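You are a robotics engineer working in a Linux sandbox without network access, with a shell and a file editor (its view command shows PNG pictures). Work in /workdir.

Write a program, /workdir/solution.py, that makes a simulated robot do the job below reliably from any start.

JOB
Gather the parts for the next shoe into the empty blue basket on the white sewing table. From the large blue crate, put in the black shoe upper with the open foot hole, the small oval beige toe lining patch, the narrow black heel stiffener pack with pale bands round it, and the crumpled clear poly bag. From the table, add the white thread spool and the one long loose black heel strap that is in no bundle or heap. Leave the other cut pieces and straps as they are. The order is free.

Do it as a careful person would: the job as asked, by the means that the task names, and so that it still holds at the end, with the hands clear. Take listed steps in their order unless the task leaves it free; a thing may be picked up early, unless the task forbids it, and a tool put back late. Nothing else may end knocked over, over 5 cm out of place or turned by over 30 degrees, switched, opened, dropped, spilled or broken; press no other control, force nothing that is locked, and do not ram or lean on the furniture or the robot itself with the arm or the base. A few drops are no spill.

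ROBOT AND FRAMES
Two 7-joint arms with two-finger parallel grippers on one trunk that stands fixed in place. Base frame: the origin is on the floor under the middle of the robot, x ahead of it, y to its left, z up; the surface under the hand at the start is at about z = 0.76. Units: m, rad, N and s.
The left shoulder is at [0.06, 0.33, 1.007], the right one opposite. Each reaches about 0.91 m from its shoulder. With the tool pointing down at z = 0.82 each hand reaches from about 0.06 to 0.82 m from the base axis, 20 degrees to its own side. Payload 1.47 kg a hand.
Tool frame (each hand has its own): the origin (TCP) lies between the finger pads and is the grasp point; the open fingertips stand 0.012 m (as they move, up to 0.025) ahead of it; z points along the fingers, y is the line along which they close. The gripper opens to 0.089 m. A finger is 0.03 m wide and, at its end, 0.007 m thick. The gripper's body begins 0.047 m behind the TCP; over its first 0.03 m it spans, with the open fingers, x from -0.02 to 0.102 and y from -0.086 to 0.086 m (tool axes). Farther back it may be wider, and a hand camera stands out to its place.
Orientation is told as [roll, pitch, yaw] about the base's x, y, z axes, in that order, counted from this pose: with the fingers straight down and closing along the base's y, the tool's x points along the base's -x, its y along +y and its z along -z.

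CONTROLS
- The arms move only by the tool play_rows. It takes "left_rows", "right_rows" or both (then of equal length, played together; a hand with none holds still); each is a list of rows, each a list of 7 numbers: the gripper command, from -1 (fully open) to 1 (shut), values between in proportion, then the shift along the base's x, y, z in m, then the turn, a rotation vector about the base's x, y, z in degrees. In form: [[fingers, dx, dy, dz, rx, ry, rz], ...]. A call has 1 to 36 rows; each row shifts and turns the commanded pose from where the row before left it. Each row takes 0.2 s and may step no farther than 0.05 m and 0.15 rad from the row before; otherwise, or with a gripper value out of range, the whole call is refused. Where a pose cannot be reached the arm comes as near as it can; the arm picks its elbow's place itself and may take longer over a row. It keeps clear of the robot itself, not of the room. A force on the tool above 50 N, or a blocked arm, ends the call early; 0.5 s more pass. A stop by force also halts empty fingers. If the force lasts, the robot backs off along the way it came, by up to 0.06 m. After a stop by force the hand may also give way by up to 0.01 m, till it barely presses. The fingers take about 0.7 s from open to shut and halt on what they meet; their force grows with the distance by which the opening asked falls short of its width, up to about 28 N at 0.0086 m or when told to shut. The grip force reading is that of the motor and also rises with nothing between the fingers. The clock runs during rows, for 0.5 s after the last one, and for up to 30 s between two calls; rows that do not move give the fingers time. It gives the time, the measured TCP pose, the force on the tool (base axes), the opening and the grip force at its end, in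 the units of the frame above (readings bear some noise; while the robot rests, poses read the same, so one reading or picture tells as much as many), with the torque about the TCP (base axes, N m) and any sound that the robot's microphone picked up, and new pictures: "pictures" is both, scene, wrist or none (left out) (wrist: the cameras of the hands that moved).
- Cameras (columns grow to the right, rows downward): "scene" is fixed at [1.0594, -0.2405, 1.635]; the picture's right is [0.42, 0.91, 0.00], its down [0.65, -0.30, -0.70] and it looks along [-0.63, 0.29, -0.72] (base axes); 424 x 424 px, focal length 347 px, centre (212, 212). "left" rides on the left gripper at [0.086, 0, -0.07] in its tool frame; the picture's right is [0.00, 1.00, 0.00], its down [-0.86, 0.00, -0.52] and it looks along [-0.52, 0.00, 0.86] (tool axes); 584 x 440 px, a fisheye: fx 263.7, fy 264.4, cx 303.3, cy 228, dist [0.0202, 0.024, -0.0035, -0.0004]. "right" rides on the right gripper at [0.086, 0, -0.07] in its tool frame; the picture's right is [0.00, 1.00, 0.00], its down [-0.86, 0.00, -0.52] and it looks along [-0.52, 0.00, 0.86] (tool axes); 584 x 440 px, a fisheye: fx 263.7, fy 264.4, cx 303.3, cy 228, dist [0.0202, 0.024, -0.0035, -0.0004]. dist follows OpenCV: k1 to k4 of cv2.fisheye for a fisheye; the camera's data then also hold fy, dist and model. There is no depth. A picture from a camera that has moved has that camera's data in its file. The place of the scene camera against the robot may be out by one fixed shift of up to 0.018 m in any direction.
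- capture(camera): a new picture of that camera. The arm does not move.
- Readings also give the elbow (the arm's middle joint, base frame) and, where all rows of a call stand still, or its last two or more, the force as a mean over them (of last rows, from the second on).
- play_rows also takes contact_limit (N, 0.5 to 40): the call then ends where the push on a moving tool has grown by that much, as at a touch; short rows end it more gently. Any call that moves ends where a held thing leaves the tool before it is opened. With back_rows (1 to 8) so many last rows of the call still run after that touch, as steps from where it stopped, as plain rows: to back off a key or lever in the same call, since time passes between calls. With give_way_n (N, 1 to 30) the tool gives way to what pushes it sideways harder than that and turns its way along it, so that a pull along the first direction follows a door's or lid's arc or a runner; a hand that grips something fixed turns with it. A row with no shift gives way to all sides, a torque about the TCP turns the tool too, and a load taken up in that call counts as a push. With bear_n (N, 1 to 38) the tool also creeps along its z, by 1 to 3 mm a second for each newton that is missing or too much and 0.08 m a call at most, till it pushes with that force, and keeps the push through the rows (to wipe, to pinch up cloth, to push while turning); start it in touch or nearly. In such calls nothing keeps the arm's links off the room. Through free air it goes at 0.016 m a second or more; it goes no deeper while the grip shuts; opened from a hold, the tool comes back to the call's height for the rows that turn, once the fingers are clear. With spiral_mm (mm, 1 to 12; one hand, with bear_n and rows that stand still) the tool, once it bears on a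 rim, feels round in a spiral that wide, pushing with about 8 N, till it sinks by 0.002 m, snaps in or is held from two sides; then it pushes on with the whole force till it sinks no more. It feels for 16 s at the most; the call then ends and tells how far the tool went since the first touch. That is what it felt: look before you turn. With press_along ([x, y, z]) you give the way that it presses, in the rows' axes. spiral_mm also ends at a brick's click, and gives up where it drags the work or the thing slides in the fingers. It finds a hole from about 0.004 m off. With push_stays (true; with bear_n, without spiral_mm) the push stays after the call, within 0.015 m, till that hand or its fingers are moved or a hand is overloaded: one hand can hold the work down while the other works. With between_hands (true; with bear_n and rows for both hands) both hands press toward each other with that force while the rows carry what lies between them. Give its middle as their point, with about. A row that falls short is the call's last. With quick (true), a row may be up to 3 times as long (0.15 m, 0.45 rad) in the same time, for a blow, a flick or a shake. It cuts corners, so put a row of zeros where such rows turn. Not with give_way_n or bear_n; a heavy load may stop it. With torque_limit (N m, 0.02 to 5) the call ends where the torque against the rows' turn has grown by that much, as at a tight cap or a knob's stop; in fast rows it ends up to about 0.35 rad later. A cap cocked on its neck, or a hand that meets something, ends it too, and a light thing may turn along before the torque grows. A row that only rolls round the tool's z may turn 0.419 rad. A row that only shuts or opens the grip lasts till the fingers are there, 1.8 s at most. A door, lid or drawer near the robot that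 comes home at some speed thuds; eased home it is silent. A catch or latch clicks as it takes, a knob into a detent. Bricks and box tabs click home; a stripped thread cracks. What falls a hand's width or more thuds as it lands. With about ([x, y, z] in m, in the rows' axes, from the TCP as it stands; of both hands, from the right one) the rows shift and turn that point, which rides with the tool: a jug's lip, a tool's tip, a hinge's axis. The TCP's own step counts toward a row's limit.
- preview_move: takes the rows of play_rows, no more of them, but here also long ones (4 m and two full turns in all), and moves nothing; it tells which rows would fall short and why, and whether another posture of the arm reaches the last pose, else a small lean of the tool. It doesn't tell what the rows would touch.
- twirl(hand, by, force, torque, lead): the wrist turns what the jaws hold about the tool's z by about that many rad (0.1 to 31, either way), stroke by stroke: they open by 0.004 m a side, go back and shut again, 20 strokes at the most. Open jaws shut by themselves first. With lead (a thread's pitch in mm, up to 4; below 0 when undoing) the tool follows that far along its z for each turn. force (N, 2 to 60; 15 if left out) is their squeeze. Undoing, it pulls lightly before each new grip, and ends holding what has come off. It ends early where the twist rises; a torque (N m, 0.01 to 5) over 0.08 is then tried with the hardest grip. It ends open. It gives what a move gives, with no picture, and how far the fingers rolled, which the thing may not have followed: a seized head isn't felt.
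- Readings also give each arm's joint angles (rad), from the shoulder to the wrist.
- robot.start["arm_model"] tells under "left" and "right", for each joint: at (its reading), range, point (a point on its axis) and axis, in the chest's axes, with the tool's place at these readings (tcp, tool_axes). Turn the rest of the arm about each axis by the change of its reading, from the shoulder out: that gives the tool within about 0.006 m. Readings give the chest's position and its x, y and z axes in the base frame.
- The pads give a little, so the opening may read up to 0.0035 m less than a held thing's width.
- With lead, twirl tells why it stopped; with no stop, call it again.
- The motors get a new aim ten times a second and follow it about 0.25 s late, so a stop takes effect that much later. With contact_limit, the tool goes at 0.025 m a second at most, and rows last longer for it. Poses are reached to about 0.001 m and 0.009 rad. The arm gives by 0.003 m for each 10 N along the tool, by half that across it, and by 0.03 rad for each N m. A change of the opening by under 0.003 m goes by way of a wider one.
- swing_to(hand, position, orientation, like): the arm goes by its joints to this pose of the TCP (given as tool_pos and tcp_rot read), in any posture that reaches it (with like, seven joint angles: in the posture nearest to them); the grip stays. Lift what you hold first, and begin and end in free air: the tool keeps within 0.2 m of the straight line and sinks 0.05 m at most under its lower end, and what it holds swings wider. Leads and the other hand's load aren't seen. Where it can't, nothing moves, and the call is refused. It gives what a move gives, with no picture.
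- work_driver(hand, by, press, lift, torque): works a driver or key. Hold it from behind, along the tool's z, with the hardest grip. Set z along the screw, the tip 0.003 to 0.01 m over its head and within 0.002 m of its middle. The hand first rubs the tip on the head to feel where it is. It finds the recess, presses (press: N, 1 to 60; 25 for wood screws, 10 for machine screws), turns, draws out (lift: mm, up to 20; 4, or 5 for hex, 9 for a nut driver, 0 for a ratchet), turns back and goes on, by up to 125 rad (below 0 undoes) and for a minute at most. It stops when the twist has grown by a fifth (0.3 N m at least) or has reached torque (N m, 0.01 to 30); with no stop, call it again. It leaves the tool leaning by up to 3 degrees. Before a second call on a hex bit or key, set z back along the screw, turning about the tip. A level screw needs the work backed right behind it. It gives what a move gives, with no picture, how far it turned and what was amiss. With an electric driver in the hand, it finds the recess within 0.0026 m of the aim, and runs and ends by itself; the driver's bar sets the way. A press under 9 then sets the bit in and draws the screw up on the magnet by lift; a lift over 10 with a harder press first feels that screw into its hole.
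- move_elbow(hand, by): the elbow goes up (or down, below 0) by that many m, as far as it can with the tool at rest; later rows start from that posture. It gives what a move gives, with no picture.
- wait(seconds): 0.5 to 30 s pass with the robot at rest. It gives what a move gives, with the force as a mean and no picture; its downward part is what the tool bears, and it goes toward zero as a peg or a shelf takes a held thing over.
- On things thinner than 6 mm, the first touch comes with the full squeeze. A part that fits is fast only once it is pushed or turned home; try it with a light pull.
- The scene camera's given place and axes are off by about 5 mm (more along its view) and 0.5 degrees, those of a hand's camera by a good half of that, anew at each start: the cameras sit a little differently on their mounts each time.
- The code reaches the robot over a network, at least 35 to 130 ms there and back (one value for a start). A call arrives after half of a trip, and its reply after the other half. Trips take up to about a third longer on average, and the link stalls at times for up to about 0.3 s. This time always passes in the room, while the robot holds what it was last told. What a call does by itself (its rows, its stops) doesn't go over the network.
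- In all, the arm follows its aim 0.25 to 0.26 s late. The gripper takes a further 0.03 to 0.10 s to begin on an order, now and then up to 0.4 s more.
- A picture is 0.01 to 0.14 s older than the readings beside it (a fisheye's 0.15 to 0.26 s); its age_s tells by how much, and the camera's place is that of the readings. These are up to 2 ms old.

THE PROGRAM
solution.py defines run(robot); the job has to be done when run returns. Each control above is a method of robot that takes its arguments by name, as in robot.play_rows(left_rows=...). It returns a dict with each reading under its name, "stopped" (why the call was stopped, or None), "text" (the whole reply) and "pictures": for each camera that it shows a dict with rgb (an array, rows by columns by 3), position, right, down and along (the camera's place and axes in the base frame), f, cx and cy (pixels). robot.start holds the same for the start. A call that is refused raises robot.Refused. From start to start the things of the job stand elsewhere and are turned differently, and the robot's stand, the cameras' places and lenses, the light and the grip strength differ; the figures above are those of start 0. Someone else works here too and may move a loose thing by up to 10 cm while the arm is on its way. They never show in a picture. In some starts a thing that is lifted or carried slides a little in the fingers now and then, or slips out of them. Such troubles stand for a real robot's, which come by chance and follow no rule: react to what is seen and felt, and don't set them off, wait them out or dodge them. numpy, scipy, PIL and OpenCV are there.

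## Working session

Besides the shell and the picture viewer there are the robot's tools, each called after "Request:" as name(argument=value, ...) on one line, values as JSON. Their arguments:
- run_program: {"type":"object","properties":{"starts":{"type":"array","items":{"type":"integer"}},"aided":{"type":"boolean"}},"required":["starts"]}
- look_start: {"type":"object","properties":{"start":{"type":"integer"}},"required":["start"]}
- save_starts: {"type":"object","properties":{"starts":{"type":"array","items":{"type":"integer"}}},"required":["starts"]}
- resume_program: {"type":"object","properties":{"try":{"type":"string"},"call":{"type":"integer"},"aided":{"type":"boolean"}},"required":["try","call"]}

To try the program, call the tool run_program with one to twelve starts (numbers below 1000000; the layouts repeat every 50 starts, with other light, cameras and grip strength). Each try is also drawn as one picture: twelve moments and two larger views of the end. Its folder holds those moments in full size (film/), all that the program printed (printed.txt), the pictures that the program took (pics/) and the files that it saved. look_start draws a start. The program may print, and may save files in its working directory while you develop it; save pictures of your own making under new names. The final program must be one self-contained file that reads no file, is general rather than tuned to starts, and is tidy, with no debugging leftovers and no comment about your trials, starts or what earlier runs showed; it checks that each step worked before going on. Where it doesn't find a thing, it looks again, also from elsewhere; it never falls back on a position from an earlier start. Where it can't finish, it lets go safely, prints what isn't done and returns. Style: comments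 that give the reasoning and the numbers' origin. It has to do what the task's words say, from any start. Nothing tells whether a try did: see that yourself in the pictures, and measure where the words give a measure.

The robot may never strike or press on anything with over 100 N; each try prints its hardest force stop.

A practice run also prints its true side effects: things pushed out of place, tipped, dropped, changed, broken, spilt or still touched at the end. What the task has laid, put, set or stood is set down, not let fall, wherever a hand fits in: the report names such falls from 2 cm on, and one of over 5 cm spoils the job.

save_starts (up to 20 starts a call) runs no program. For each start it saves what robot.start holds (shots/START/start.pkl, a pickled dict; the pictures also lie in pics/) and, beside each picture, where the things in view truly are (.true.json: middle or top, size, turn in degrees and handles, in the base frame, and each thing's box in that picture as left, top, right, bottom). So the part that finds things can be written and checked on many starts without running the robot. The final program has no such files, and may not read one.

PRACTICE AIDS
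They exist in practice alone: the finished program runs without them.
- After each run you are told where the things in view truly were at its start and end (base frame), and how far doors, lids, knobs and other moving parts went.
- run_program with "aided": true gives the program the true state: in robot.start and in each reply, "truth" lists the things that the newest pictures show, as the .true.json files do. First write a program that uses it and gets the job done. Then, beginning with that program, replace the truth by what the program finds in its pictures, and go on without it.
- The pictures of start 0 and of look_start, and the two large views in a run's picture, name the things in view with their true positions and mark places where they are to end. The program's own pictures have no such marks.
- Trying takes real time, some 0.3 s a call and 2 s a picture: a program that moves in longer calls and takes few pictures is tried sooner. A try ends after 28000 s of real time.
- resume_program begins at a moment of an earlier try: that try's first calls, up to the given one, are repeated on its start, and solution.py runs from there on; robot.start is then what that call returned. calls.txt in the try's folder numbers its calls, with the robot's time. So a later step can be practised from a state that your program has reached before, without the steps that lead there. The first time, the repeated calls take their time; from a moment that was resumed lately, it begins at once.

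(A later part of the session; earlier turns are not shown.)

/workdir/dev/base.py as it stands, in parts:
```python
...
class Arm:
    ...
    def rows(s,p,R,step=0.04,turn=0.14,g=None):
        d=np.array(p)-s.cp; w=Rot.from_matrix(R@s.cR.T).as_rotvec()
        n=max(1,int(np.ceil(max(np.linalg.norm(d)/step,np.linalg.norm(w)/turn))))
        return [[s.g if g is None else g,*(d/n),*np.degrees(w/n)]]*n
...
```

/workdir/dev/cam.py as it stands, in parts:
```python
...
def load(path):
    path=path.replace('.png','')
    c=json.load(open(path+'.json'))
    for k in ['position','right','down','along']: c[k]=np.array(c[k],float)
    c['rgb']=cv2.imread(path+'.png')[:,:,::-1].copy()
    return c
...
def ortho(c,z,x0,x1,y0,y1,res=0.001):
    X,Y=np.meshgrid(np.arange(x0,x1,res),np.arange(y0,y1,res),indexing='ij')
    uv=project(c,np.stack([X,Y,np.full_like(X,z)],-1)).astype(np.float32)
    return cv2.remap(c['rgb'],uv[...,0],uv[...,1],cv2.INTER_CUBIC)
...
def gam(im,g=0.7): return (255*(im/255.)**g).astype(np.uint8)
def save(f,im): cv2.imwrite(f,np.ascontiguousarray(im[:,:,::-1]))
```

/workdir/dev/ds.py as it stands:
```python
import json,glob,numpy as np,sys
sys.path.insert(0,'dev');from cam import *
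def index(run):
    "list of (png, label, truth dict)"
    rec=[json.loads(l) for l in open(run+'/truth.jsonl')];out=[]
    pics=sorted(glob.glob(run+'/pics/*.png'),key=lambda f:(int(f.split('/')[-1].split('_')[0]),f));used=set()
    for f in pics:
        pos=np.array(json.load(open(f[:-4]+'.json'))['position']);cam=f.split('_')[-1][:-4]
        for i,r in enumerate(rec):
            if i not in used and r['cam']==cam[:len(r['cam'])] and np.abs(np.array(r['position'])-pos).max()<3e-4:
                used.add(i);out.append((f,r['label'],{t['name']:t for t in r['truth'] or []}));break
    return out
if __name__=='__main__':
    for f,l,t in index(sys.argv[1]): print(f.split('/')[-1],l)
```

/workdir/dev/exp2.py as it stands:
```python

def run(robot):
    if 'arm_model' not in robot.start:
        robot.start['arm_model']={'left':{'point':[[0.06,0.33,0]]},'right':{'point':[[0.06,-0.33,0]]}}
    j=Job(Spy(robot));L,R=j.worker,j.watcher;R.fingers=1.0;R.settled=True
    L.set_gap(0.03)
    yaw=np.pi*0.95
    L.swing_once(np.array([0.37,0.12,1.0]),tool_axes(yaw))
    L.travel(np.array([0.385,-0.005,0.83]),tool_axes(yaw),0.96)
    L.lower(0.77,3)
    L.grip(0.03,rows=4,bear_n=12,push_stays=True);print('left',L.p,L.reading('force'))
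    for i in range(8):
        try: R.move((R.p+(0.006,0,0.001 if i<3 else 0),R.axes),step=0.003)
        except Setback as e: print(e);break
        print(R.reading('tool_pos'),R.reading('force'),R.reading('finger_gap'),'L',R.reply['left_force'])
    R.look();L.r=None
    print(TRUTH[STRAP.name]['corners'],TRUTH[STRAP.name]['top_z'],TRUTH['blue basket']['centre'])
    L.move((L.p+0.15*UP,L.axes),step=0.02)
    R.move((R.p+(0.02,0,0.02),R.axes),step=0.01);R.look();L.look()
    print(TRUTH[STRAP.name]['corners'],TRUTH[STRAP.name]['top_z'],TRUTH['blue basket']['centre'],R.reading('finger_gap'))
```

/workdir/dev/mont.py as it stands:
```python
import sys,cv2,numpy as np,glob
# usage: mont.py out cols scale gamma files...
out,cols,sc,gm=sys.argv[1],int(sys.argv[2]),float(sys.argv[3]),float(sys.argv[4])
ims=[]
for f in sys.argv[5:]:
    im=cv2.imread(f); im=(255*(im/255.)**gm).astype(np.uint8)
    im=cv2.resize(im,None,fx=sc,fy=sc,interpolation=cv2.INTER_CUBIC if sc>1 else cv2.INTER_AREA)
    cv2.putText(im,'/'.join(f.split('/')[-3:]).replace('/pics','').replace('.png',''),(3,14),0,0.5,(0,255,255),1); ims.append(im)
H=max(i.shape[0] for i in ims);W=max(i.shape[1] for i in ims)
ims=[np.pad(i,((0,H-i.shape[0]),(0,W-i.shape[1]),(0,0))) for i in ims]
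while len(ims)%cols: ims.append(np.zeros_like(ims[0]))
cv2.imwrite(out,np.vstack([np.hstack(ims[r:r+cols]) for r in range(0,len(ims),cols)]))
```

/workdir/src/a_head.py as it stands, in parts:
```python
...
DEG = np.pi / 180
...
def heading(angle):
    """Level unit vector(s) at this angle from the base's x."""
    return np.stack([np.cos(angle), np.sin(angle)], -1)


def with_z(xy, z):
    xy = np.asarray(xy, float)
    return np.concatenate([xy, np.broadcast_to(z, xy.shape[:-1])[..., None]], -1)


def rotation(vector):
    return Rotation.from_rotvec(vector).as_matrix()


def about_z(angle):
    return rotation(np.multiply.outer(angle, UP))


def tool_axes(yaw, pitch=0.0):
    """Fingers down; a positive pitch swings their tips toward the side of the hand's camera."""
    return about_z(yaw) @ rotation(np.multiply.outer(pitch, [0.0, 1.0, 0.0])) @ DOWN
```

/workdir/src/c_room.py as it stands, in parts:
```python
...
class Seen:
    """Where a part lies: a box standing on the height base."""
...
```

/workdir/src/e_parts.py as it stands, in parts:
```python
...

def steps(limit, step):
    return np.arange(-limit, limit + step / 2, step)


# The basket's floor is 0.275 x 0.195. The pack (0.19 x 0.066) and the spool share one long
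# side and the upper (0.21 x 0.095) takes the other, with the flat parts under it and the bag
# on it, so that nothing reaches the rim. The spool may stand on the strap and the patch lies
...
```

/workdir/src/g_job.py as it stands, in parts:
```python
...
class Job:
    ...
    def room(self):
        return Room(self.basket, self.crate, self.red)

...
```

Request:
resume_program(try="013_start53", call=30, aided=true)

```text
start 53: the program ran to its end; ended at 81 s after 17 calls; force stops 0; side effects: basket done was pushed out of place; strap is still touched; picture: runs/015_start53/film.png
truly, at the start (base frame, m): shoe upper middle [0.586, 0.403, 0.674]; blue basket middle [0.464, -0.059, 0.813], turned -3.0 degrees; toe lining patch middle [0.698, 0.194, 0.719]; black heel stiffener pack middle [0.729, 0.197, 0.689], turned -90.0 degrees; empty poly bag middle [0.83, 0.28, 0.676]; white thread spool middle [0.766, -0.023, 0.786], turned -13.0 degrees; long loose heel strap middle [0.666, -0.054, 0.762]
truly, at the end (base frame, m): shoe upper middle [0.586, 0.403, 0.674]; blue basket middle [0.532, -0.05, 0.813], turned 3.0 degrees; toe lining patch middle [0.698, 0.194, 0.719]; black heel stiffener pack middle [0.729, 0.197, 0.689], turned -90.0 degrees; empty poly bag middle [0.83, 0.28, 0.676]; white thread spool middle [0.629, -0.009, 0.79], turned 33.0 degrees; long loose heel strap middle [0.741, -0.048, 0.782]; strap snippet middle [0.789, -0.073, 0.761]; rubber band middle [0.823, -0.096, 0.77]; pink-lined heel strap middle [0.785, -0.103, 0.776]; pink-lined heel strap middle [0.782, -0.101, 0.773]; banded heel strap middle [0.783, -0.101, 0.767]; pink-lined heel strap middle [0.782, -0.105, 0.77]; pink-lined heel strap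 middle [0.784, -0.103, 0.764]; pink-lined heel strap middle [0.779, -0.103, 0.762]; banded heel strap middle [0.793, -0.115, 0.776]
left [ 0.3863 -0.0065  0.7886] [-3.0, 3.6, 12.6]
[0.733, -0.0471, 0.787] [0.4, -0.5, 0.5] 0.007 L [-1.9, 1.6, 11.1]
[0.7387, -0.0465, 0.7888] [-2.8, -0.6, 0.4] 0.007 L [-0.6, 1.0, 11.8]
[0.744, -0.0464, 0.7893] [-5.1, -0.1, -0.1] 0.007 L [2.5, 1.6, 11.3]
[0.7487, -0.0444, 0.789] [-7.4, 1.1, 0.3] 0.007 L [4.4, 1.5, 13.0]
[0.7548, -0.0442, 0.7881] [-9.6, 1.0, 0.3] 0.007 L [6.0, -0.1, 10.9]
[0.7605, -0.0434, 0.788] [-10.3, 0.6, 0.8] 0.007 L [6.2, -0.1, 11.3]
[0.7661, -0.0431, 0.7878] [-10.2, 0.3, 0.9] 0.007 L [5.6, -1.1, 10.3]
[0.771, -0.0429, 0.7883] [-8.9, 2.0, 1.5] 0.007 L [5.8, -1.0, 11.5]
[[0.791, -0.042, 0.763], [0.788, -0.034, 0.764], [0.626, -0.032, 0.775], [0.627, -0.047, 0.776]] 0.776 [0.5, -0.05, 0.813]
[[0.82, -0.045, 0.779], [0.817, -0.036, 0.78], [0.661, -0.049, 0.78], [0.663, -0.064, 0.788]] 0.788 [0.532, -0.05, 0.813] 0.0066
```

```bash
cd /workdir && sed -i 's/bear_n=12/bear_n=35/; s/rows=4,bear/rows=8,bear/; s/range(8)/range(11)/' dev/exp2.py && cat src/a_head.py src/b_arm.py src/c_room.py src/e_parts.py src/f_plan.py src/g_job.py dev/aid0.py dev/exp2.py > solution.py
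```

```text
(no output)
```

Request:
resume_program(try="013_start53", call=30, aided=true)

```text
start 53: the program crashed; ended at 77 s after 13 calls; force stops 0; side effects: none; picture: runs/016_start53/film.png
truly, at the start (base frame, m): shoe upper middle [0.586, 0.403, 0.674]; blue basket middle [0.464, -0.059, 0.813], turned -3.0 degrees; toe lining patch middle [0.698, 0.194, 0.719]; black heel stiffener pack middle [0.729, 0.197, 0.689], turned -90.0 degrees; empty poly bag middle [0.83, 0.28, 0.676]; white thread spool middle [0.766, -0.023, 0.786], turned -13.0 degrees; long loose heel strap middle [0.666, -0.054, 0.762]
truly, at the end (base frame, m): shoe upper middle [0.586, 0.403, 0.674]; blue basket middle [0.476, -0.058, 0.813], turned -1.0 degrees; toe lining patch middle [0.698, 0.194, 0.719]; black heel stiffener pack middle [0.729, 0.197, 0.689], turned -90.0 degrees; empty poly bag middle [0.83, 0.28, 0.676]; white thread spool middle [0.577, -0.025, 0.79], turned 31.0 degrees; long loose heel strap middle [0.676, -0.036, 0.762]; strap snippet middle [0.789, -0.073, 0.761]; pink-lined heel strap middle [0.782, -0.101, 0.773]; pink-lined heel strap middle [0.785, -0.103, 0.776]; banded heel strap middle [0.783, -0.101, 0.767]; strap snippet middle [0.729, -0.089, 0.761]; pink-lined heel strap middle [0.782, -0.105, 0.77]; pink-lined heel strap middle [0.784, -0.103, 0.764]; pink-lined heel strap middle [0.779, -0.103, 0.762]; rubber band middle [0.823, -0.096, 0.77]
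left [ 0.3883 -0.0091  0.7882] [-7.1, 6.5, 34.9]
[0.7333, -0.0475, 0.7876] [0.4, 0.6, -0.5] 0.007 L [-5.6, 5.0, 34.4]
[0.7394, -0.0465, 0.7899] [-2.2, 0.1, 0.6] 0.007 L [-5.4, 4.6, 33.2]
[0.7432, -0.0459, 0.789] [-6.9, -0.5, 0.7] 0.007 L [-2.1, 3.1, 32.9]
[0.7475, -0.0454, 0.7879] [-9.3, -0.6, 0.0] 0.007 L [-0.1, 1.5, 32.6]
[0.7527, -0.0445, 0.7876] [-12.3, -0.5, 0.4] 0.007 L [3.0, 1.7, 34.7]
[0.7574, -0.0427, 0.7877] [-17.7, -0.3, 4.0] 0.007 L [9.0, 0.4, 32.2]
stopped in row 2 (right hand): the held thing left the tool; the commanded pose is now the measured one
[[0.764, -0.046, 0.761], [0.765, -0.036, 0.761], [0.607, -0.034, 0.767], [0.607, -0.051, 0.767]] 0.767 [0.482, -0.061, 0.813]
Traceback (most recent call last):
  File "solution.py", line 751, in run
    L.move((L.p+0.15*UP,L.axes),step=0.02)
    ~~~~~~^^^^^^^^^^^^^^^^^^^^^^^^^^^^^^^^
  File "solution.py", line 188, in move
    self.play(self.rows_through([(p, self.leaned(p, axes)[0]) for p, axes in poses], step))
    ~~~~~~~~~^^^^^^^^^^^^^^^^^^^^^^^^^^^^^^^^^^^^^^^^^^^^^^^^^^^^^^^^^^^^^^^^^^^^^^^^^^^^^^
  File "solution.py", line 163, in play
    raise Setback(stopped or "a pose was out of reach")
<run_path>.Setback: stopped in row 2 (left hand): the held thing left the tool; the commanded pose is now the measured one
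```

```bash
cd /workdir && cat > dev/data.py <<'EOF'
import sys,glob,pickle,os
sys.path.insert(0,'dev')
from ds import index
from cam import load
def all_pics(pattern='runs/013_*'):
    out=[]
    for r in sorted(glob.glob(pattern)):
        f=r+'/index.pkl'
        if not os.path.exists(f): pickle.dump(index(r),open(f,'wb'))
        out+=pickle.load(open(f,'rb'))
    return out
EOF
python3 - <<'EOF'
import sys;sys.path.insert(0,'dev')
from data import *
import subprocess
A=all_pics();fs=[]
for s in ('102','109','81'):
    for lab in ('search toe','close toe','search black','close black'):
        fs.append([p for p,l,t in A if l.startswith(lab) and 'start'+s+'/' in p][0])
subprocess.run(['python3','dev/mont.py','viz/m.png','4','0.84','0.7']+fs)
EOF
```

```text
(no output)
```

View /workdir/viz/m.png

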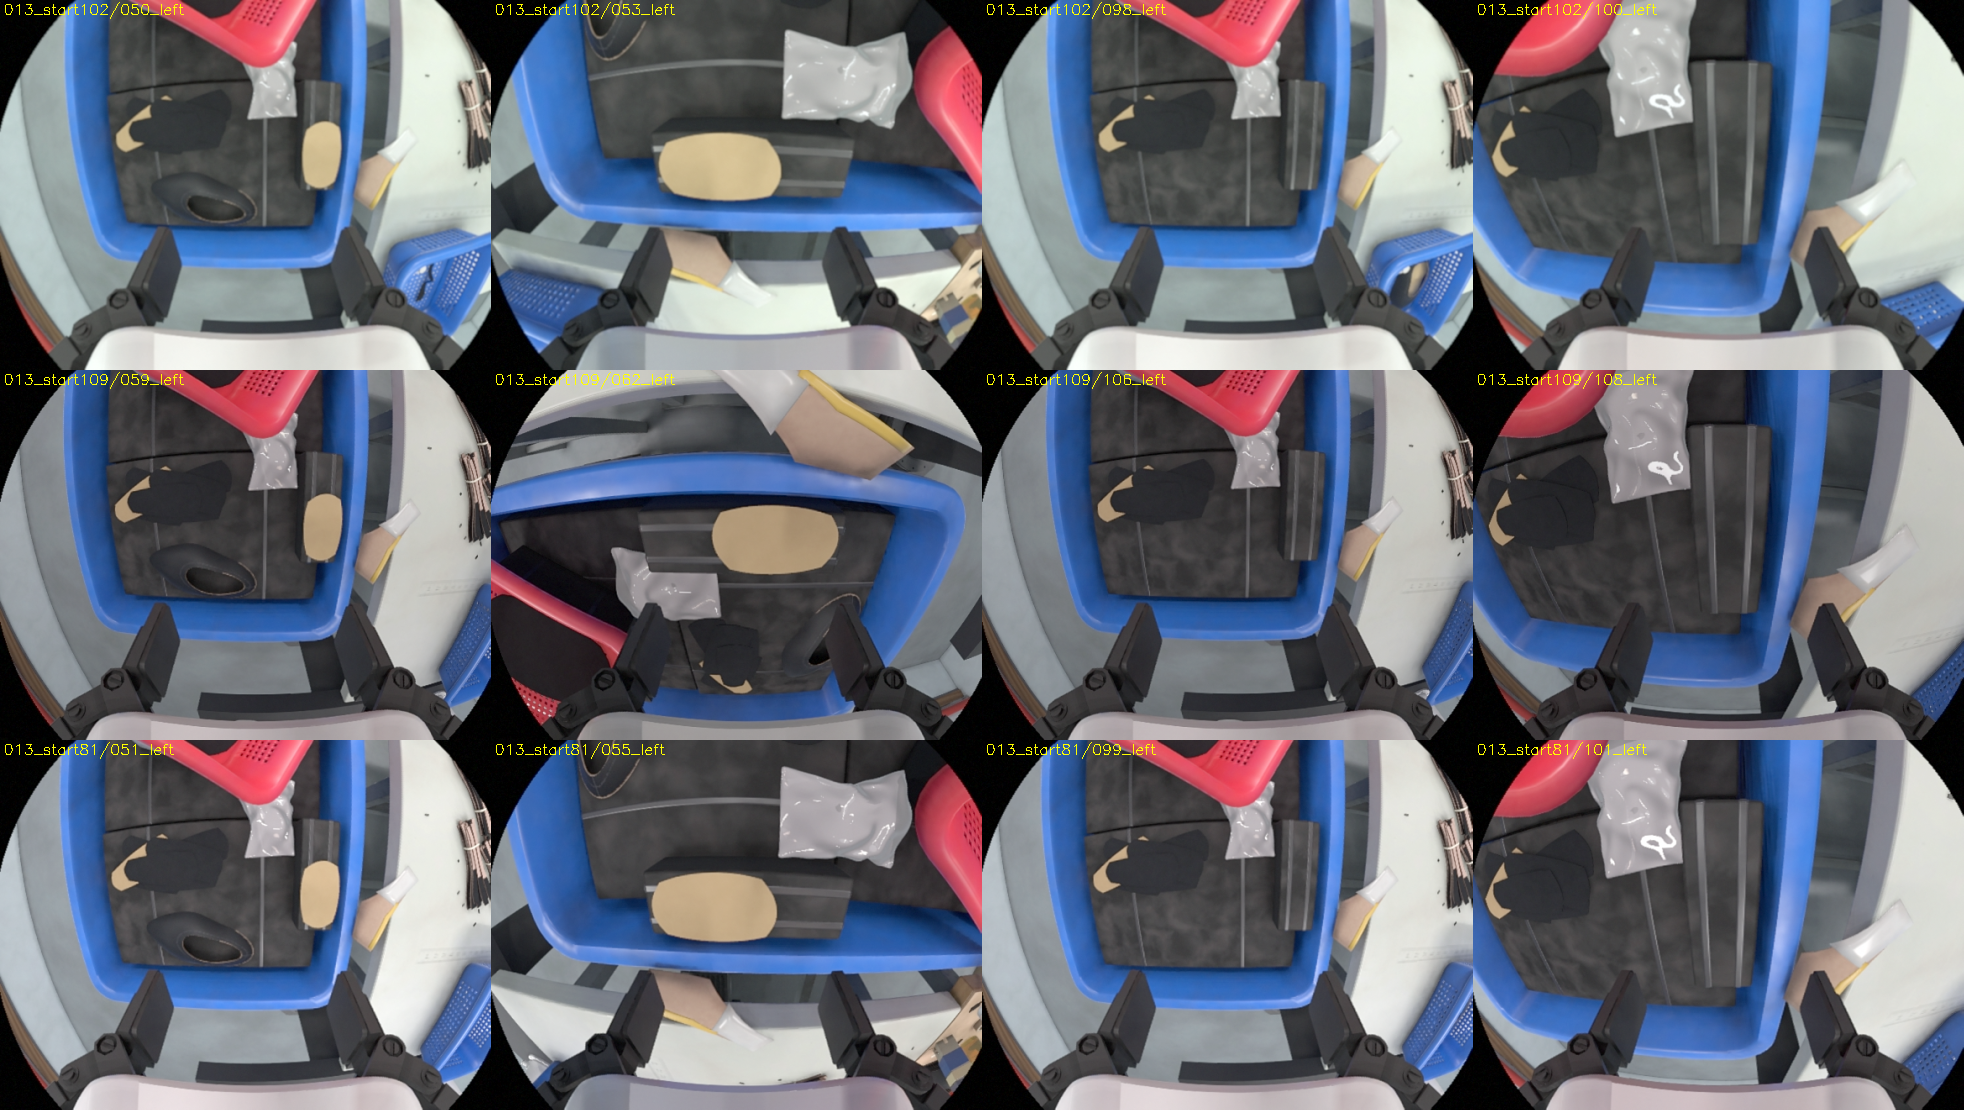

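```bash
cd /workdir && python3 - <<'EOF'
import glob,json,numpy as np
names=['shoe upper','blue basket','toe lining patch','black heel stiffener pack','empty poly bag','white thread spool','long loose heel strap']
for r in sorted(glob.glob('runs/008_*')+glob.glob('runs/011_*')+glob.glob('runs/013_*')):
    last={};ev=[]
    for l in open(r+'/truth.jsonl'):
        d=json.loads(l)
        for t in d['truth'] or []:
            n=t['name']
            if n not in names: continue
            c=np.array(t['centre'])
            if n in last and np.linalg.norm(c-last[n])>0.02 and not(n in d['label'] or d['label']=='watch' and n!='blue basket'):
                ev.append('%s %s->%s @%s'%(n[-6:],last[n],c,d['label'][:14]))
            elif n in last and np.linalg.norm(c-last[n])>0.02 and d['label'].startswith(('close','search')) : ev.append('**%s %s->%s @%s'%(n[-6:],last[n],c,d['label'][:14]))
            last[n]=c
    if ev and not r.endswith(('start3','start53')): print(r,[e for e in ev if not(e.startswith(' patch') and '011' in r)][:6])
EOF
grep -n -A3 "left the tool" runs/011_start63/log.txt | sed 's/ q \[[^]]*\]//' | cut -c1-150 | head -5; grep -e '->' runs/011_start63/log.txt | cut -c1-170 | head -8
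```

```text
runs/008_start0 [' strap [ 0.386 -0.254  0.775]->[ 0.39  -0.234  0.767] @check shoe upp']
runs/008_start22 [' patch [ 0.418 -0.027  0.769]->[ 0.418 -0.05   0.769] @check shoe upp', ' upper [ 0.407 -0.034  0.794]->[ 0.417 -0.038  0.777] @check black he']
runs/011_start21 ['r pack [ 0.394 -0.209  0.795]->[ 0.359 -0.21   0.794] @check empty po']
runs/011_start63 []
runs/013_start102 [' strap [ 0.359 -0.118  0.769]->[ 0.319 -0.12   0.767] @check toe lini', 'r pack [ 0.321 -0.05   0.795]->[ 0.32  -0.028  0.794] @check empty po']
runs/013_start109 [' strap [ 0.395 -0.361  0.772]->[ 0.426 -0.357  0.769] @check toe lini']
runs/013_start125 [' strap [ 0.342 -0.351  0.768]->[ 0.293 -0.315  0.768] @check toe lini']
runs/013_start14 [' strap [ 0.455 -0.108  0.769]->[ 0.467 -0.069  0.767] @check toe lini']
runs/013_start60 [' strap [ 0.498 -0.126  0.768]->[ 0.494 -0.077  0.766] @check toe lini']
91:169.2 play l 33  [ 0.4423 -0.0458  1.0122] [-0.  0. 51.] F [-0.3, -1.0, -0.6] gap 0.0002 23.0 stopped in row 27 (left hand): the held thing left th
92-170.6 play l 1  [ 0.4433 -0.0448  1.0124] [-0. -0. 52.] F [0.0, 1.0, 0.0] gap 0.0888 0.0 
93-172.4 play l 5  [ 0.3997 -0.2212  1.0007] [-0. -0. 35.] F [0.5, 0.0, -0.1] gap 0.0888 0.0 
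94-173.2 play l 1 {'pictures': 'wrist'} [ 0.3998 -0.221   1.0011] [-0. -0. 35.] F [-0.4, -0.5, 0.2] gap 0.0888 0.0 
   -> [-0.101 -0.034] {'centre': [0.477, -0.209, 0.79], 'size': [0.041, 0.041, 0.052], 'yaw': 34.0, 'tilt': 0, 'foot_top_z': [0.764, 0.816]}
   -> [0.006 0.047] {'centre': [0.366, -0.285, 0.776], 'corners': [[0.427, -0.272, 0.771], [0.423, -0.266, 0.765], [0.322, -0.285, 0.781], [0.323, -0.302, 0.778]], 'top_z
   -> [-0.124 -0.751] {'centre': [0.537, 0.505, 0.674], 'corners': [[0.595, 0.602, 0.66], [0.566, 0.634, 0.66], [0.484, 0.442, 0.66], [0.521, 0.407, 0.66]], 'top_z': 0.69
   -> [-0.002  0.041] {'centre': [0.374, -0.279, 0.779], 'corners': [[0.472, -0.269, 0.765], [0.265, -0.25, 0.765], [0.242, -0.286, 0.765], [0.449, -0.314, 0.765]], 'top_
   -> [-0.106 -0.274] {'centre': [0.494, 0.03, 0.79], 'size': [0.066, 0.19, 0.06], 'yaw': 168.0, 'tilt': 0, 'foot_top_z': [0.76, 0.82]}
   -> [ 0.037 -0.035] {'centre': [0.339, -0.201, 0.795], 'size': [0.066, 0.19, 0.06], 'yaw': 87.0, 'tilt': 1, 'foot_top_z': [0.764, 0.826]}
   -> [ 0.035 -0.036] {'centre': [0.341, -0.2, 0.825], 'corners': [[0.394, -0.18, 0.825], [0.3, -0.168, 0.824], [0.292, -0.22, 0.826], [0.379, -0.234, 0.826]], 'top_z': 0
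   -> [0.048 0.034] {'centre': [0.324, -0.269, 0.819], 'corners': [[0.357, -0.257, 0.834], [0.294, -0.23, 0.804], [0.267, -0.301, 0.796], [0.375, -0.331, 0.803]], 'top_z'
```

```bash
cd /workdir && python3 - <<'EOF'
import sys;sys.path.insert(0,'dev')
from data import *
from cam import *
A=all_pics();rows=[]
for s in ('102','109','125','14'):
    row=[]
    for lab,name,z in (('search shoe','shoe upper',0.686),('close shoe','shoe upper',0.686),('search white','white thread spool',0.785),('close white','white thread spool',0.785),('close long','long loose heel strap',0.76),('search empty','empty poly bag',0.68),('close empty','empty poly bag',0.68)):
        p,l,t=[a for a in A if a[1].startswith(lab) and 'start'+s+'/' in a[0]][0]
        c=t[name]['centre'];row.append(gam(ortho(load(p),z,c[0]-.135,c[0]+.1349,c[1]-.135,c[1]+.1349),0.6 if 'shoe' in lab else 0.9))
    rows.append(np.hstack(row))
save('viz/m.png',np.vstack(rows))
EOF
```

```text
(no output)
```

View /workdir/viz/m.png

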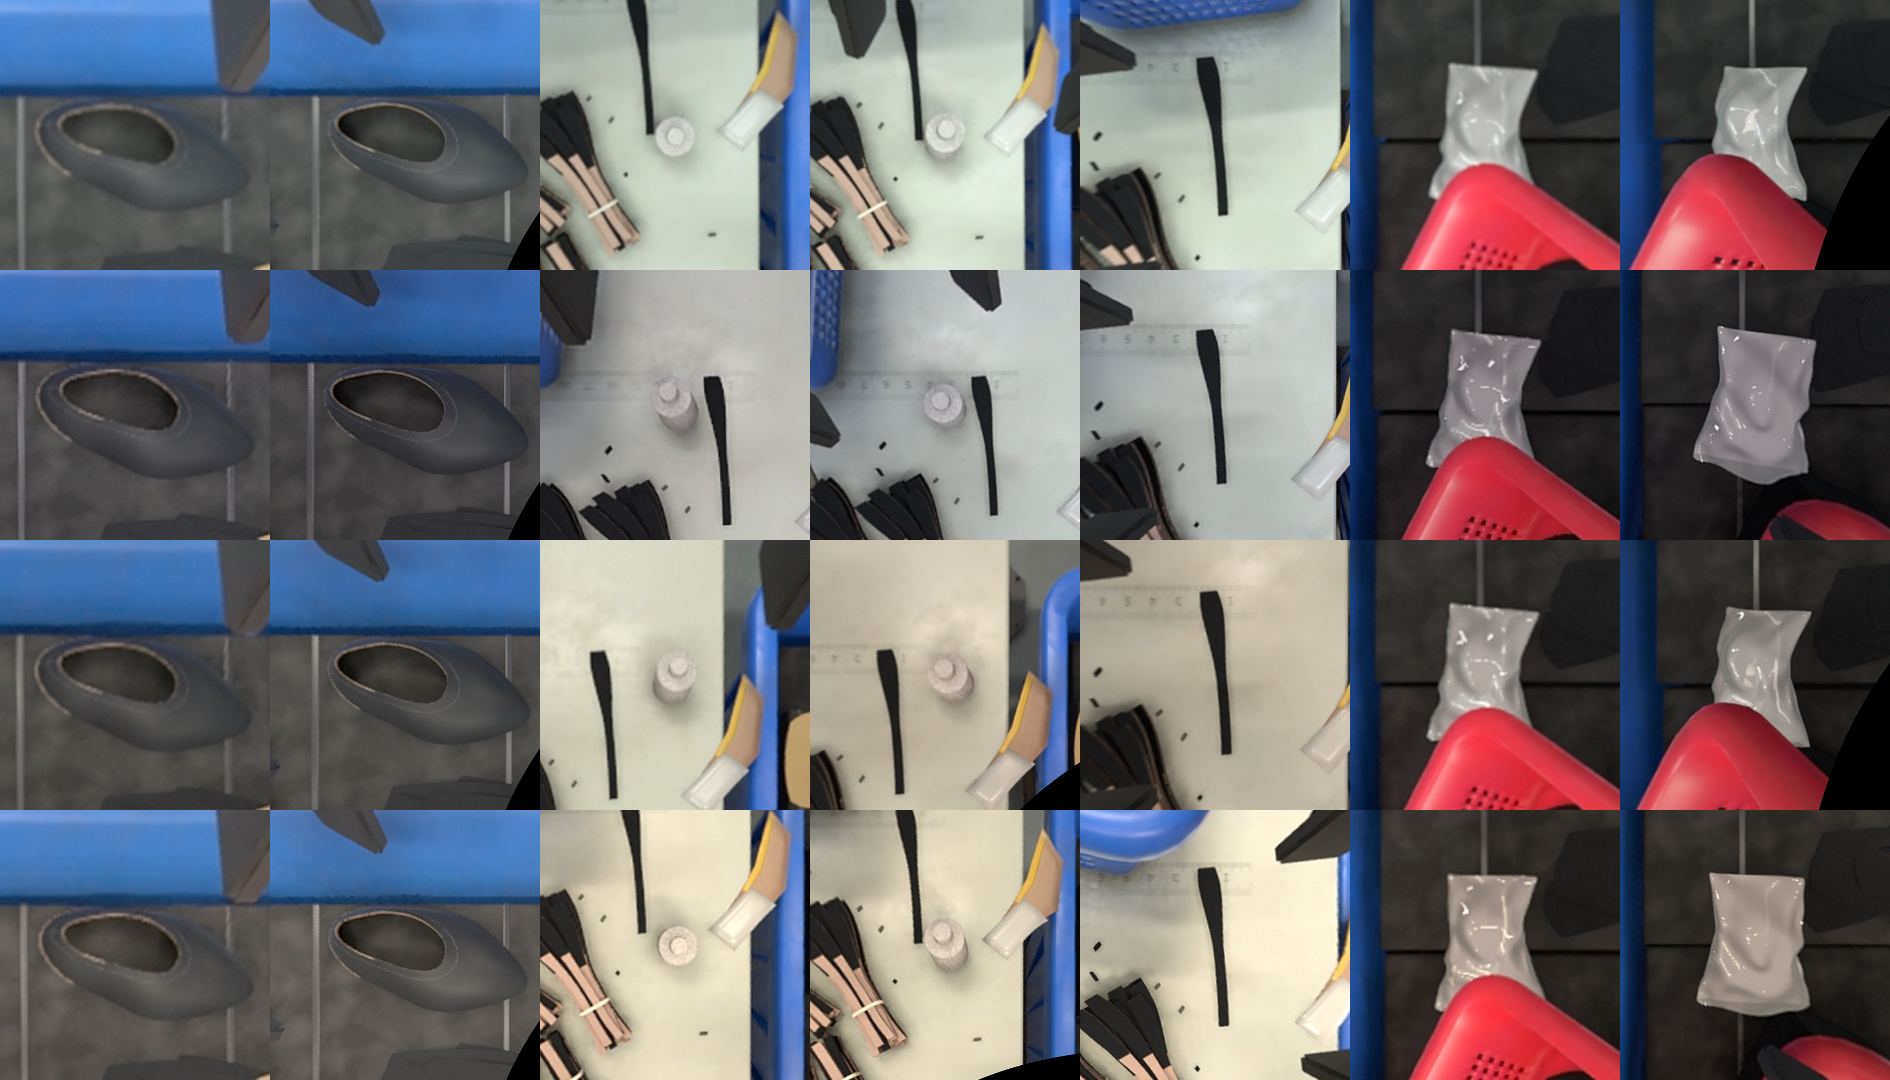

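```bash
cd /workdir && python3 - <<'EOF'
import sys;sys.path.insert(0,'dev')
from data import *
from cam import *
import pickle
R={}
for k in range(35):
    s=pickle.load(open(f'shots/{k}/start.pkl','rb'))
    for c,d in s['pictures'].items(): R.setdefault(c,[]).append([d['f'],d.get('fy',0),d['cx'],d['cy'],*d['rgb'].shape[:2],len(d.get('dist') or [])])
for c in R: print(c,np.min(R[c],0),np.max(R[c],0))
print({k:v for k,v in s['pictures']['scene'].items() if k!='rgb'}.keys(),s['pictures']['left']['model'])
A=[a for a in all_pics() if a[1].startswith(('search','close','check'))]
U,V=np.meshgrid(np.arange(-1.3,1.3,0.004),np.arange(-0.95,0.95,0.004));mx=[]
for p,l,t in A[::2]:
    c=load(p);g=cv2.remap(c['rgb'].max(-1),(U*c['f']+c['cx']).astype('f'),(V*c['fy']+c['cy']).astype('f'),1);mx.append(g)
im=cv2.cvtColor(np.percentile(mx,90,axis=0).astype(np.uint8),cv2.COLOR_GRAY2RGB)
P=np.array([(0.0,0.58),(0.36,0.58),(0.27,0.33),(0.31,0.13),(0.42,0.13),(0.62,0.42),(1.0,0.6),(1.0,1.0),(0,1.0)])
for s in (1,-1): cv2.polylines(im,[((P*(s,1)+(1.3,0.95))/0.004).astype(np.int32)],True,(255,0,0))
cv2.circle(im,(325,237),int(1.1/0.004),(0,255,0))
save('viz/m.png',im)
EOF
```

```text
Traceback (most recent call last):
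  File "<stdin>", line 8, in <module>
ValueError: The truth value of an array with more than one element is ambiguous. Use a.any() or a.all()
```

View /workdir/viz/m.png

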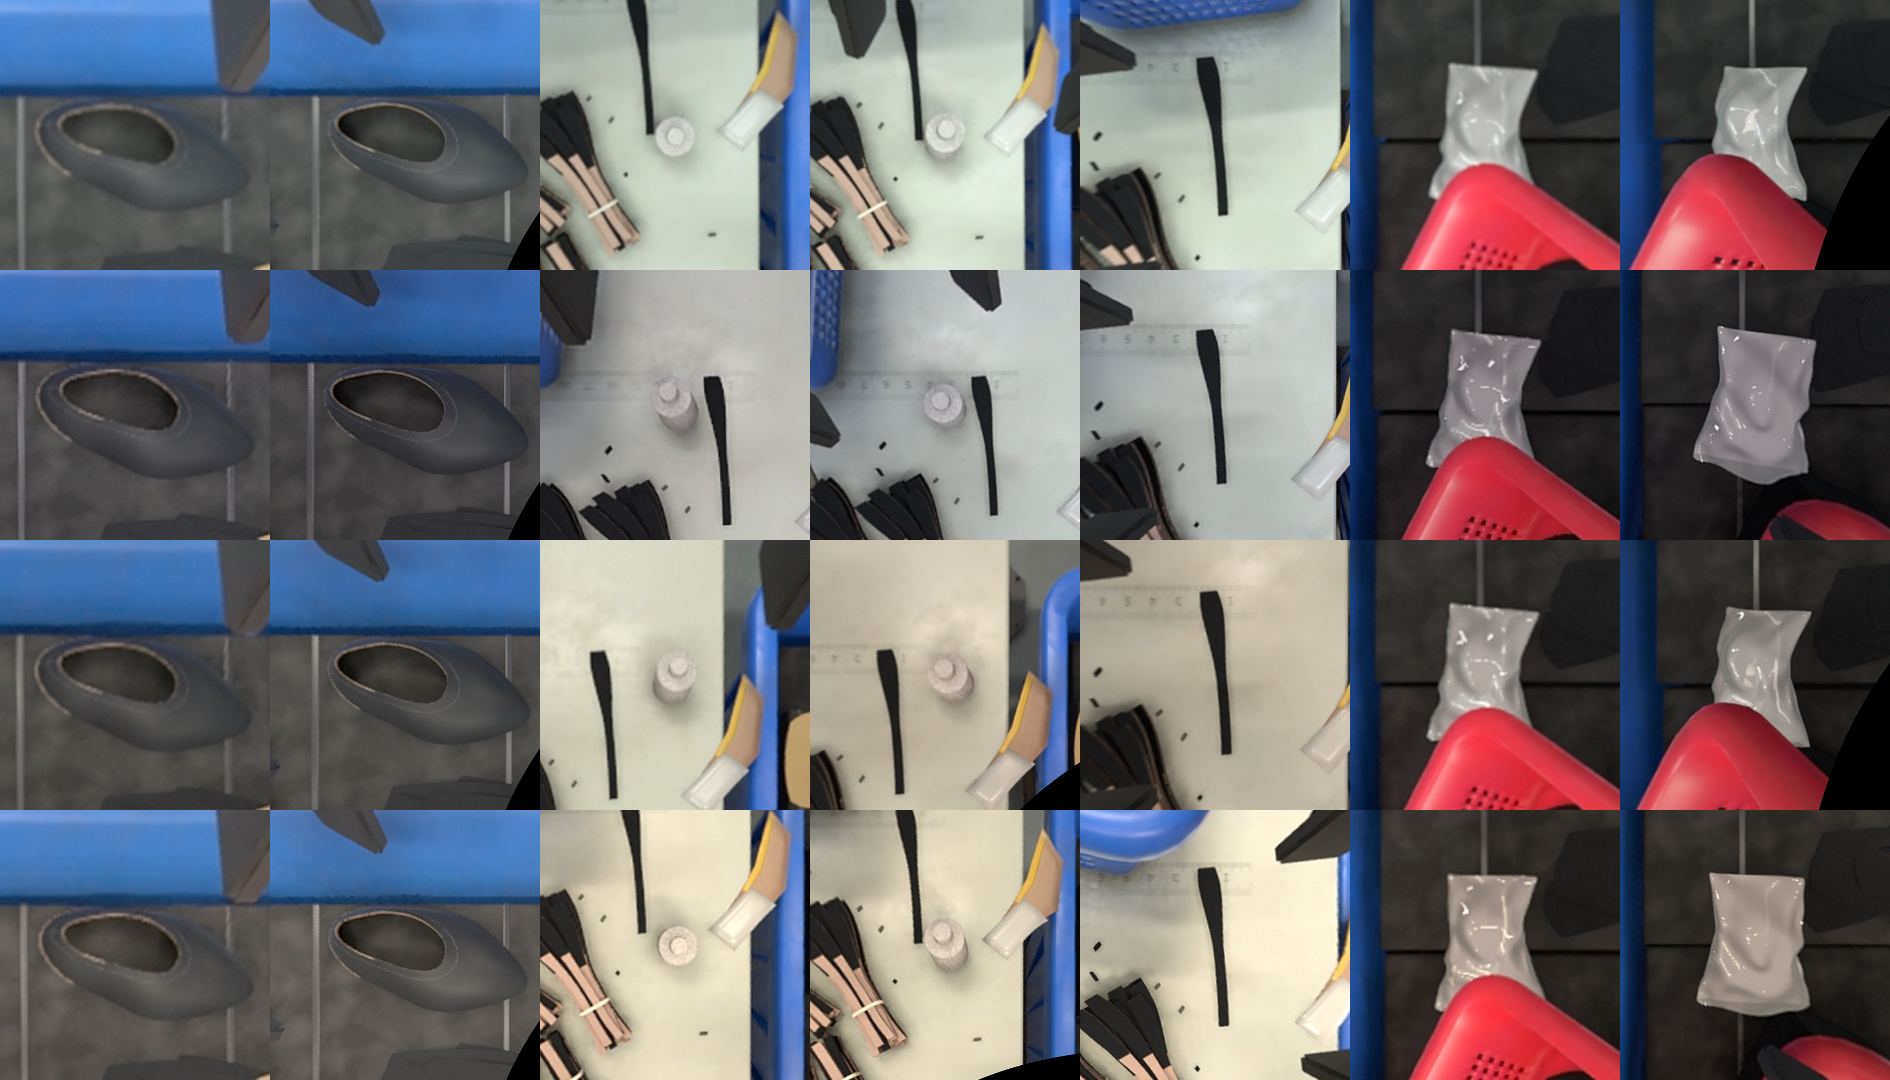

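```bash
cd /workdir && python3 - <<'EOF'
import sys;sys.path.insert(0,'dev')
from data import *
from cam import *
import pickle
R={}
for k in range(35):
    s=pickle.load(open(f'shots/{k}/start.pkl','rb'))
    for c,d in s['pictures'].items(): R.setdefault(c,[]).append([d['f'],d.get('fy',0),d['cx'],d['cy'],*d['rgb'].shape[:2],len(d.get('dist',[]))])
for c in R: print(c,np.min(R[c],0),np.max(R[c],0))
print(s['pictures']['scene'].keys(),s['pictures']['left'].keys())
A=[a for a in all_pics() if a[1].startswith(('search','close','check'))]
U,V=np.meshgrid(np.arange(-1.3,1.3,0.004),np.arange(-0.95,0.95,0.004));mx=[]
for p,l,t in A[::2]:
    c=load(p);g=cv2.remap(c['rgb'].max(-1),(U*c['f']+c['cx']).astype('f'),(V*c['fy']+c['cy']).astype('f'),1);mx.append(g)
im=cv2.cvtColor(np.percentile(mx,75,axis=0).astype(np.uint8),cv2.COLOR_GRAY2RGB)
P=np.array([(0.0,0.58),(0.36,0.58),(0.27,0.33),(0.31,0.13),(0.42,0.13),(0.62,0.42),(1.0,0.6),(1.0,1.0),(0,1.0)])
for s in (1,-1): cv2.polylines(im,[((P*(s,1)+(1.3,0.95))/0.004).astype(np.int32)],True,(255,0,0))
cv2.circle(im,(325,237),int(1.1/0.004),(0,255,0))
save('viz/m2.png',im)
EOF
```

```text
scene [306.9   0.  212.  212.  424.  424.    0. ] [582.5   0.  212.  212.  424.  424.    0. ]
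right [263.7 264.4 303.3 228.  440.  584.    4. ] [263.7 264.4 303.3 228.  440.  584.    4. ]
left [263.7 264.4 303.3 228.  440.  584.    4. ] [263.7 264.4 303.3 228.  440.  584.    4. ]
dict_keys(['position', 'right', 'down', 'along', 'f', 'cx', 'cy', 'age_s', 'rgb']) dict_keys(['position', 'right', 'down', 'along', 'f', 'cx', 'cy', 'fy', 'dist', 'model', 'age_s', 'rgb'])
```

View /workdir/viz/m2.png

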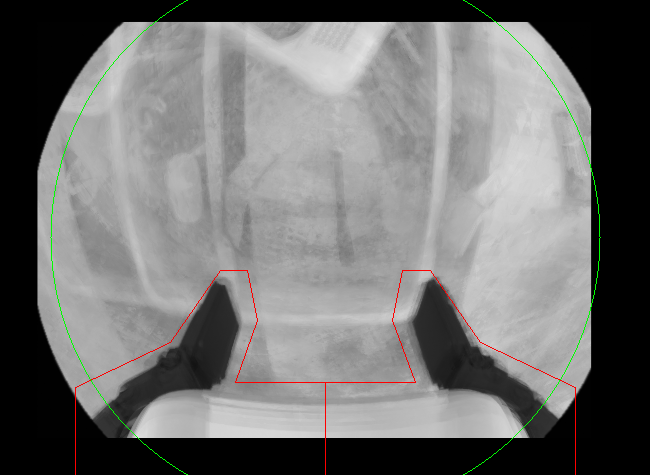

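```bash
cd /workdir && python3 - <<'EOF'
s=open('src/a_head.py').read()
s=s.replace('''def rotation(vector):''','''def steps(limit, step):
    """From -limit to limit."""
    return np.arange(-limit, limit + step / 2, step)


def rotation(vector):''')
s=s.replace('''def tool_axes(yaw''','''def placed(uv, centre, angle):
    """Level points of a thing's own axes in the base frame."""
    return centre + np.asarray(uv) @ about_z(angle)[:2, :2].T


def tool_axes(yaw''')
open('src/a_head.py','w').write(s)
s=open('src/e_parts.py').read()
s=s.replace('''def steps(limit, step):
    return np.arange(-limit, limit + step / 2, step)


''','')
open('src/e_parts.py','w').write(s)
EOF
cat > src/d1_pictures.py <<'EOF'
# ---------------------------------------------------------------------------------- pictures

class Picture:
    """A camera's picture. Pixels that don't show the room are NaN."""

    # Half the outline of the open hand in its own camera, in focal lengths from the centre.
    HAND = np.array([(0, 0.59), (0.4, 0.59), (0.32, 0.35), (0.37, 0.14), (0.45, 0.14), (0.64, 0.42), (1.2, 0.7), (0, 1)])

    def __init__(self, data):
        self.rgb = np.array(data["rgb"], np.float32)
        self.position = np.array(data["position"], float)
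        self.axes = np.array([data["right"], data["down"], data["along"]], float)
        self.focal = np.array([data["f"], data.get("fy", data["f"])])
        self.middle = np.array([data["cx"], data["cy"]])
        self.dist = data.get("dist")
        if self.dist is not None:
            rows, columns = np.indices(self.rgb.shape[:2])
            hidden = np.uint8(np.hypot(columns - data["cx"], rows - data["cy"]) > 1.13 * data["f"])  # black corners
            for side in (1, -1):
                cv2.fillPoly(hidden, [np.int32(self.HAND * (side, 1) * self.focal + self.middle)], 1)
            self.rgb[hidden > 0] = np.nan

    def colours(self, points):
        """What the picture shows at these points of the room."""
        x, y, z = np.moveaxis((points - self.position) @ self.axes.T, -1, 0)
        aside = np.hypot(x, y) + 1e-9
        angle = np.arctan2(aside, z).clip(0, 1.4)
        radius = np.tan(angle) if self.dist is None else angle * np.polyval([*self.dist[::-1], 1], angle ** 2)
        pixels = np.float32(np.stack([x, y], -1) * (radius / aside)[..., None] * self.focal + self.middle)
        return cv2.remap(self.rgb, pixels, None, cv2.INTER_LINEAR, borderValue=(np.nan,) * 3)


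def ramp(value, low, high):
    return np.clip((value - low) / (high - low), 0, 1)


class TopView:
    """A picture redrawn as seen from straight above, true to scale for things at the height z.

    Colours are judged by ratios, which hold under any brightness and any slight cast.
    """

    def __init__(self, picture, centre, reach, z, cell=0.002):
        self.picture, self.z, self.cell = picture, z, cell
        self.xy = centre + np.stack(np.meshgrid(steps(reach, cell), steps(reach, cell), indexing="ij"), -1)
        self.r, self.g, self.b = np.moveaxis(picture.colours(with_z(self.xy, z)), -1, 0)
        self.light = (self.r + self.g + self.b) / 3
        self.shown = np.isfinite(self.light)
        # About 0.5 on the blue plastic, under 0.15 on all else; the 30 calms dark pixels.
        self.blueness = ramp((self.b - self.r) / (self.b + self.r + 30), 0.12, 0.32)
        self.blue = self.blueness > 0.5
        self.red = self.r > 1.8 * np.maximum(self.g, self.b) + 20

    def blur(self, image, size):
        """Smooth over the shown cells only."""
        known = np.isfinite(image)
        total, weight = (cv2.GaussianBlur(np.float32(layer), (0, 0), size / self.cell)
                         for layer in (np.where(known, image, 0), known))
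        return np.where(known, total / np.maximum(weight, 1e-6), np.nan)

    def shape(self, mask, operation, size):
        """Open, close or widen a mask with a disc of this diameter."""
        disc = cv2.getStructuringElement(cv2.MORPH_ELLIPSE, (2 * round(size / 2 / self.cell) + 1,) * 2)
        return cv2.morphologyEx(np.uint8(mask), operation, disc) > 0

    def blobs(self, mask, least, most):
        """The mask's pieces with an area in this range, each as (its mask, the box round it)."""
        count, labels, stats, _ = cv2.connectedComponentsWithStats(np.uint8(mask))
        for label in range(1, count):
            if least <= stats[label, cv2.CC_STAT_AREA] * self.cell ** 2 <= most:
                piece = labels == label
                points = self.xy[piece]
                axes = np.linalg.eigh(np.cov(points.T))[1][:, ::-1]
                own = points @ axes
                length, width = np.ptp(own, axis=0) + self.cell
                centre = axes @ (own.min(0) + own.max(0)) / 2
                yield piece, Seen(centre, np.arctan2(axes[1, 0], axes[0, 0]), length, width, self.z, self.z)

    def match(self, image, points, measure, angles, stride):
        """Where a pattern of points scores best in an image of this view: (centre, angle, score).

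        points is rows by samples by (u, v). measure gets the image's values there, one array
        for each row with the samples as its last axis, and gives a score for each sample.
        """
        def score(values):
            return np.nan_to_num(measure(*values)).mean(-1)

        def misfit(pose):
            cells = (placed(points, pose[:2], pose[2] / lever) - self.xy[0, 0]) / self.cell
            return -score(ndimage.map_coordinates(image, np.moveaxis(cells, -1, 0), order=1, cval=np.nan))

        lever = np.linalg.norm(points, axis=-1).max()
        margin, skip = int(lever / self.cell) + 1, round(stride / self.cell)
        windows = np.lib.stride_tricks.sliding_window_view(np.float32(image), (2 * margin + 1,) * 2)[::skip, ::skip]
        guesses = []
        for angle in angles:
            cells = np.round(placed(points, 0, angle) / self.cell).astype(int) + margin
            scores = score([windows[..., row[:, 0], row[:, 1]] for row in cells])
            best = np.array(np.unravel_index(scores.argmax(), scores.shape)) * skip + margin
            guesses.append((scores.max(), np.r_[self.xy[tuple(best)], angle * lever]))
        fits = [optimize.minimize(misfit, pose, method="Nelder-Mead", options={
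            "initial_simplex": np.vstack([pose, pose + stride / 2 * np.eye(3)]), "xatol": 2e-4, "fatol": 1e-3})
            for _, pose in sorted(guesses, key=lambda guess: -guess[0])[:3]]
        best = min(fits, key=lambda fit: fit.fun)
        return best.x[:2], best.x[2] / lever, -best.fun


def rim_pattern(half, radius):
    """Points 0.006 inside and outside a rounded rectangle."""
    along = np.linspace(-1, 1, 9)
    straight = np.subtract(half, radius)
    points = [(straight * (t, s), (0, s)) for s in (-1, 1) for t in along]
    points += [(straight * (s, t), (s, 0)) for s in (-1, 1) for t in along]
    points += [(straight * np.sign(n), n) for n in heading(np.arange(22.5, 360, 45) * DEG)]
    core, normal = (np.array(column) for column in zip(*points))
    return np.array([core + (radius + offset) * normal for offset in (-0.006, 0.006)])


def find_rim(picture, near, reach, z, half, radius, angles):
    """(centre, angle, share of the outline that is seen) of a blue rim of this half size."""
    view = TopView(picture, near, reach + np.hypot(*half), z, 0.003)
    solid = view.shape(view.blue, cv2.MORPH_CLOSE, 0.015) & ~view.shape(~view.blue, cv2.MORPH_DILATE, 0.0) 
    holes = view.shape(view.blue, cv2.MORPH_CLOSE, 0.018) & ~view.blue
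    blue = view.blur(np.where(holes, 1, view.blueness), 0.004)
    return view.match(blue, rim_pattern(half, radius), lambda inner, outer: (inner - outer).clip(0), angles, 0.009)


EOF
cat > dev/env.py <<'EOF'
import sys,glob,time,json,pickle
sys.path.insert(0,'dev')
from data import *
import cam
for f in ['a_head','b_arm','c_room']+sorted(x[4:-3] for x in glob.glob('src/d*.py'))+['e_parts','f_plan','g_job']:
    exec(compile(open(f'src/{f}.py').read(),f,'exec'))
def pic(p): return Picture(cam.load(p))
def wrap(a,per=180): return (a+per/2)%per-per/2
def show(v,g=0.8): return cam.gam(np.nan_to_num(np.stack([v.r,v.g,v.b],-1)).clip(0,255),g)
EOF
cat > dev/tb.py <<'EOF'
exec(open('dev/env.py').read())
A=[a for a in all_pics() if 'start53' not in a[0]]
for z,half,rad in [(0.86,(0.18,0.14),0.04),(0.86,(0.18,0.14),0.05),(0.86,(0.178,0.138),0.05),(0.855,(0.18,0.14),0.05),(0.855,(0.182,0.142),0.05),(0.865,(0.178,0.138),0.05)]:
  for kind in ('check','watch'):
    E=[];t0=time.time()
    for p,l,t in [a for a in A if a[1].startswith(kind)][::3]:
        if 'blue basket' not in t: continue
        P=pic(p)
        if kind=='watch' and P.position[2]<1.2: continue
        b=t['blue basket'];c,a,s=find_rim(P,np.array(b['centre'][:2])+0.011,0.04,z,half,rad,(b['yaw']+1+steps(8,4))*DEG)
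        E.append([*(1000*(c-b['centre'][:2])),wrap(a/DEG-b['yaw']),s])
    E=np.array(E);print(z,half,rad,kind,len(E),'rms',np.sqrt((E[:,:3]**2).mean(0)).round(1),'max',np.abs(E[:,:3]).max(0).round(1),'score %.2f min %.2f'%(E[:,3].mean(),E[:,3].min()),'%.2fs'%((time.time()-t0)/len(E)))
EOF
sed -i '/    solid = view.shape/d' src/d1_pictures.py; python3 dev/tb.py
```

```text
0.86 (0.18, 0.14) 0.04 check 15 rms [5.3 4.4 1. ] max [11.7 11.6  3. ] score 0.44 min 0.25 0.09s
0.86 (0.18, 0.14) 0.04 watch 14 rms [2.5 9.7 1.2] max [ 5.3 20.   3.1] score 0.53 min 0.39 0.12s
0.86 (0.18, 0.14) 0.05 check 15 rms [5.5 4.4 1. ] max [11.1 10.7  2.5] score 0.44 min 0.25 0.06s
0.86 (0.18, 0.14) 0.05 watch 14 rms [ 2.5 11.9  1.3] max [ 4.9 20.3  3.2] score 0.51 min 0.40 0.09s
0.86 (0.178, 0.138) 0.05 check 15 rms [7.5 6.1 1.5] max [13.5 12.5  3.5] score 0.41 min 0.25 0.06s
0.86 (0.178, 0.138) 0.05 watch 14 rms [ 4.1 13.6  1.2] max [ 8.8 20.8  3.6] score 0.45 min 0.37 0.09s
0.855 (0.18, 0.14) 0.05 check 15 rms [9.6 9.3 1.8] max [17.8 18.3  4.2] score 0.38 min 0.24 0.06s
0.855 (0.18, 0.14) 0.05 watch 14 rms [ 5.2 14.3  1.3] max [10.6 25.1  4.2] score 0.45 min 0.37 0.08s
0.855 (0.182, 0.142) 0.05 check 15 rms [8.3 6.8 1.6] max [15.7 15.8  3.3] score 0.41 min 0.24 0.06s
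0.855 (0.182, 0.142) 0.05 watch 14 rms [ 3.  12.2  1.3] max [ 4.4 22.8  3.5] score 0.50 min 0.39 0.08s
0.865 (0.178, 0.138) 0.05 check 15 rms [3.6 7.3 1.1] max [ 7.4 26.8  2.1] score 0.46 min 0.28 0.07s
0.865 (0.178, 0.138) 0.05 watch 14 rms [ 2.5 15.   0.8] max [ 5.5 30.7  1.8] score 0.51 min 0.41 0.09s
```

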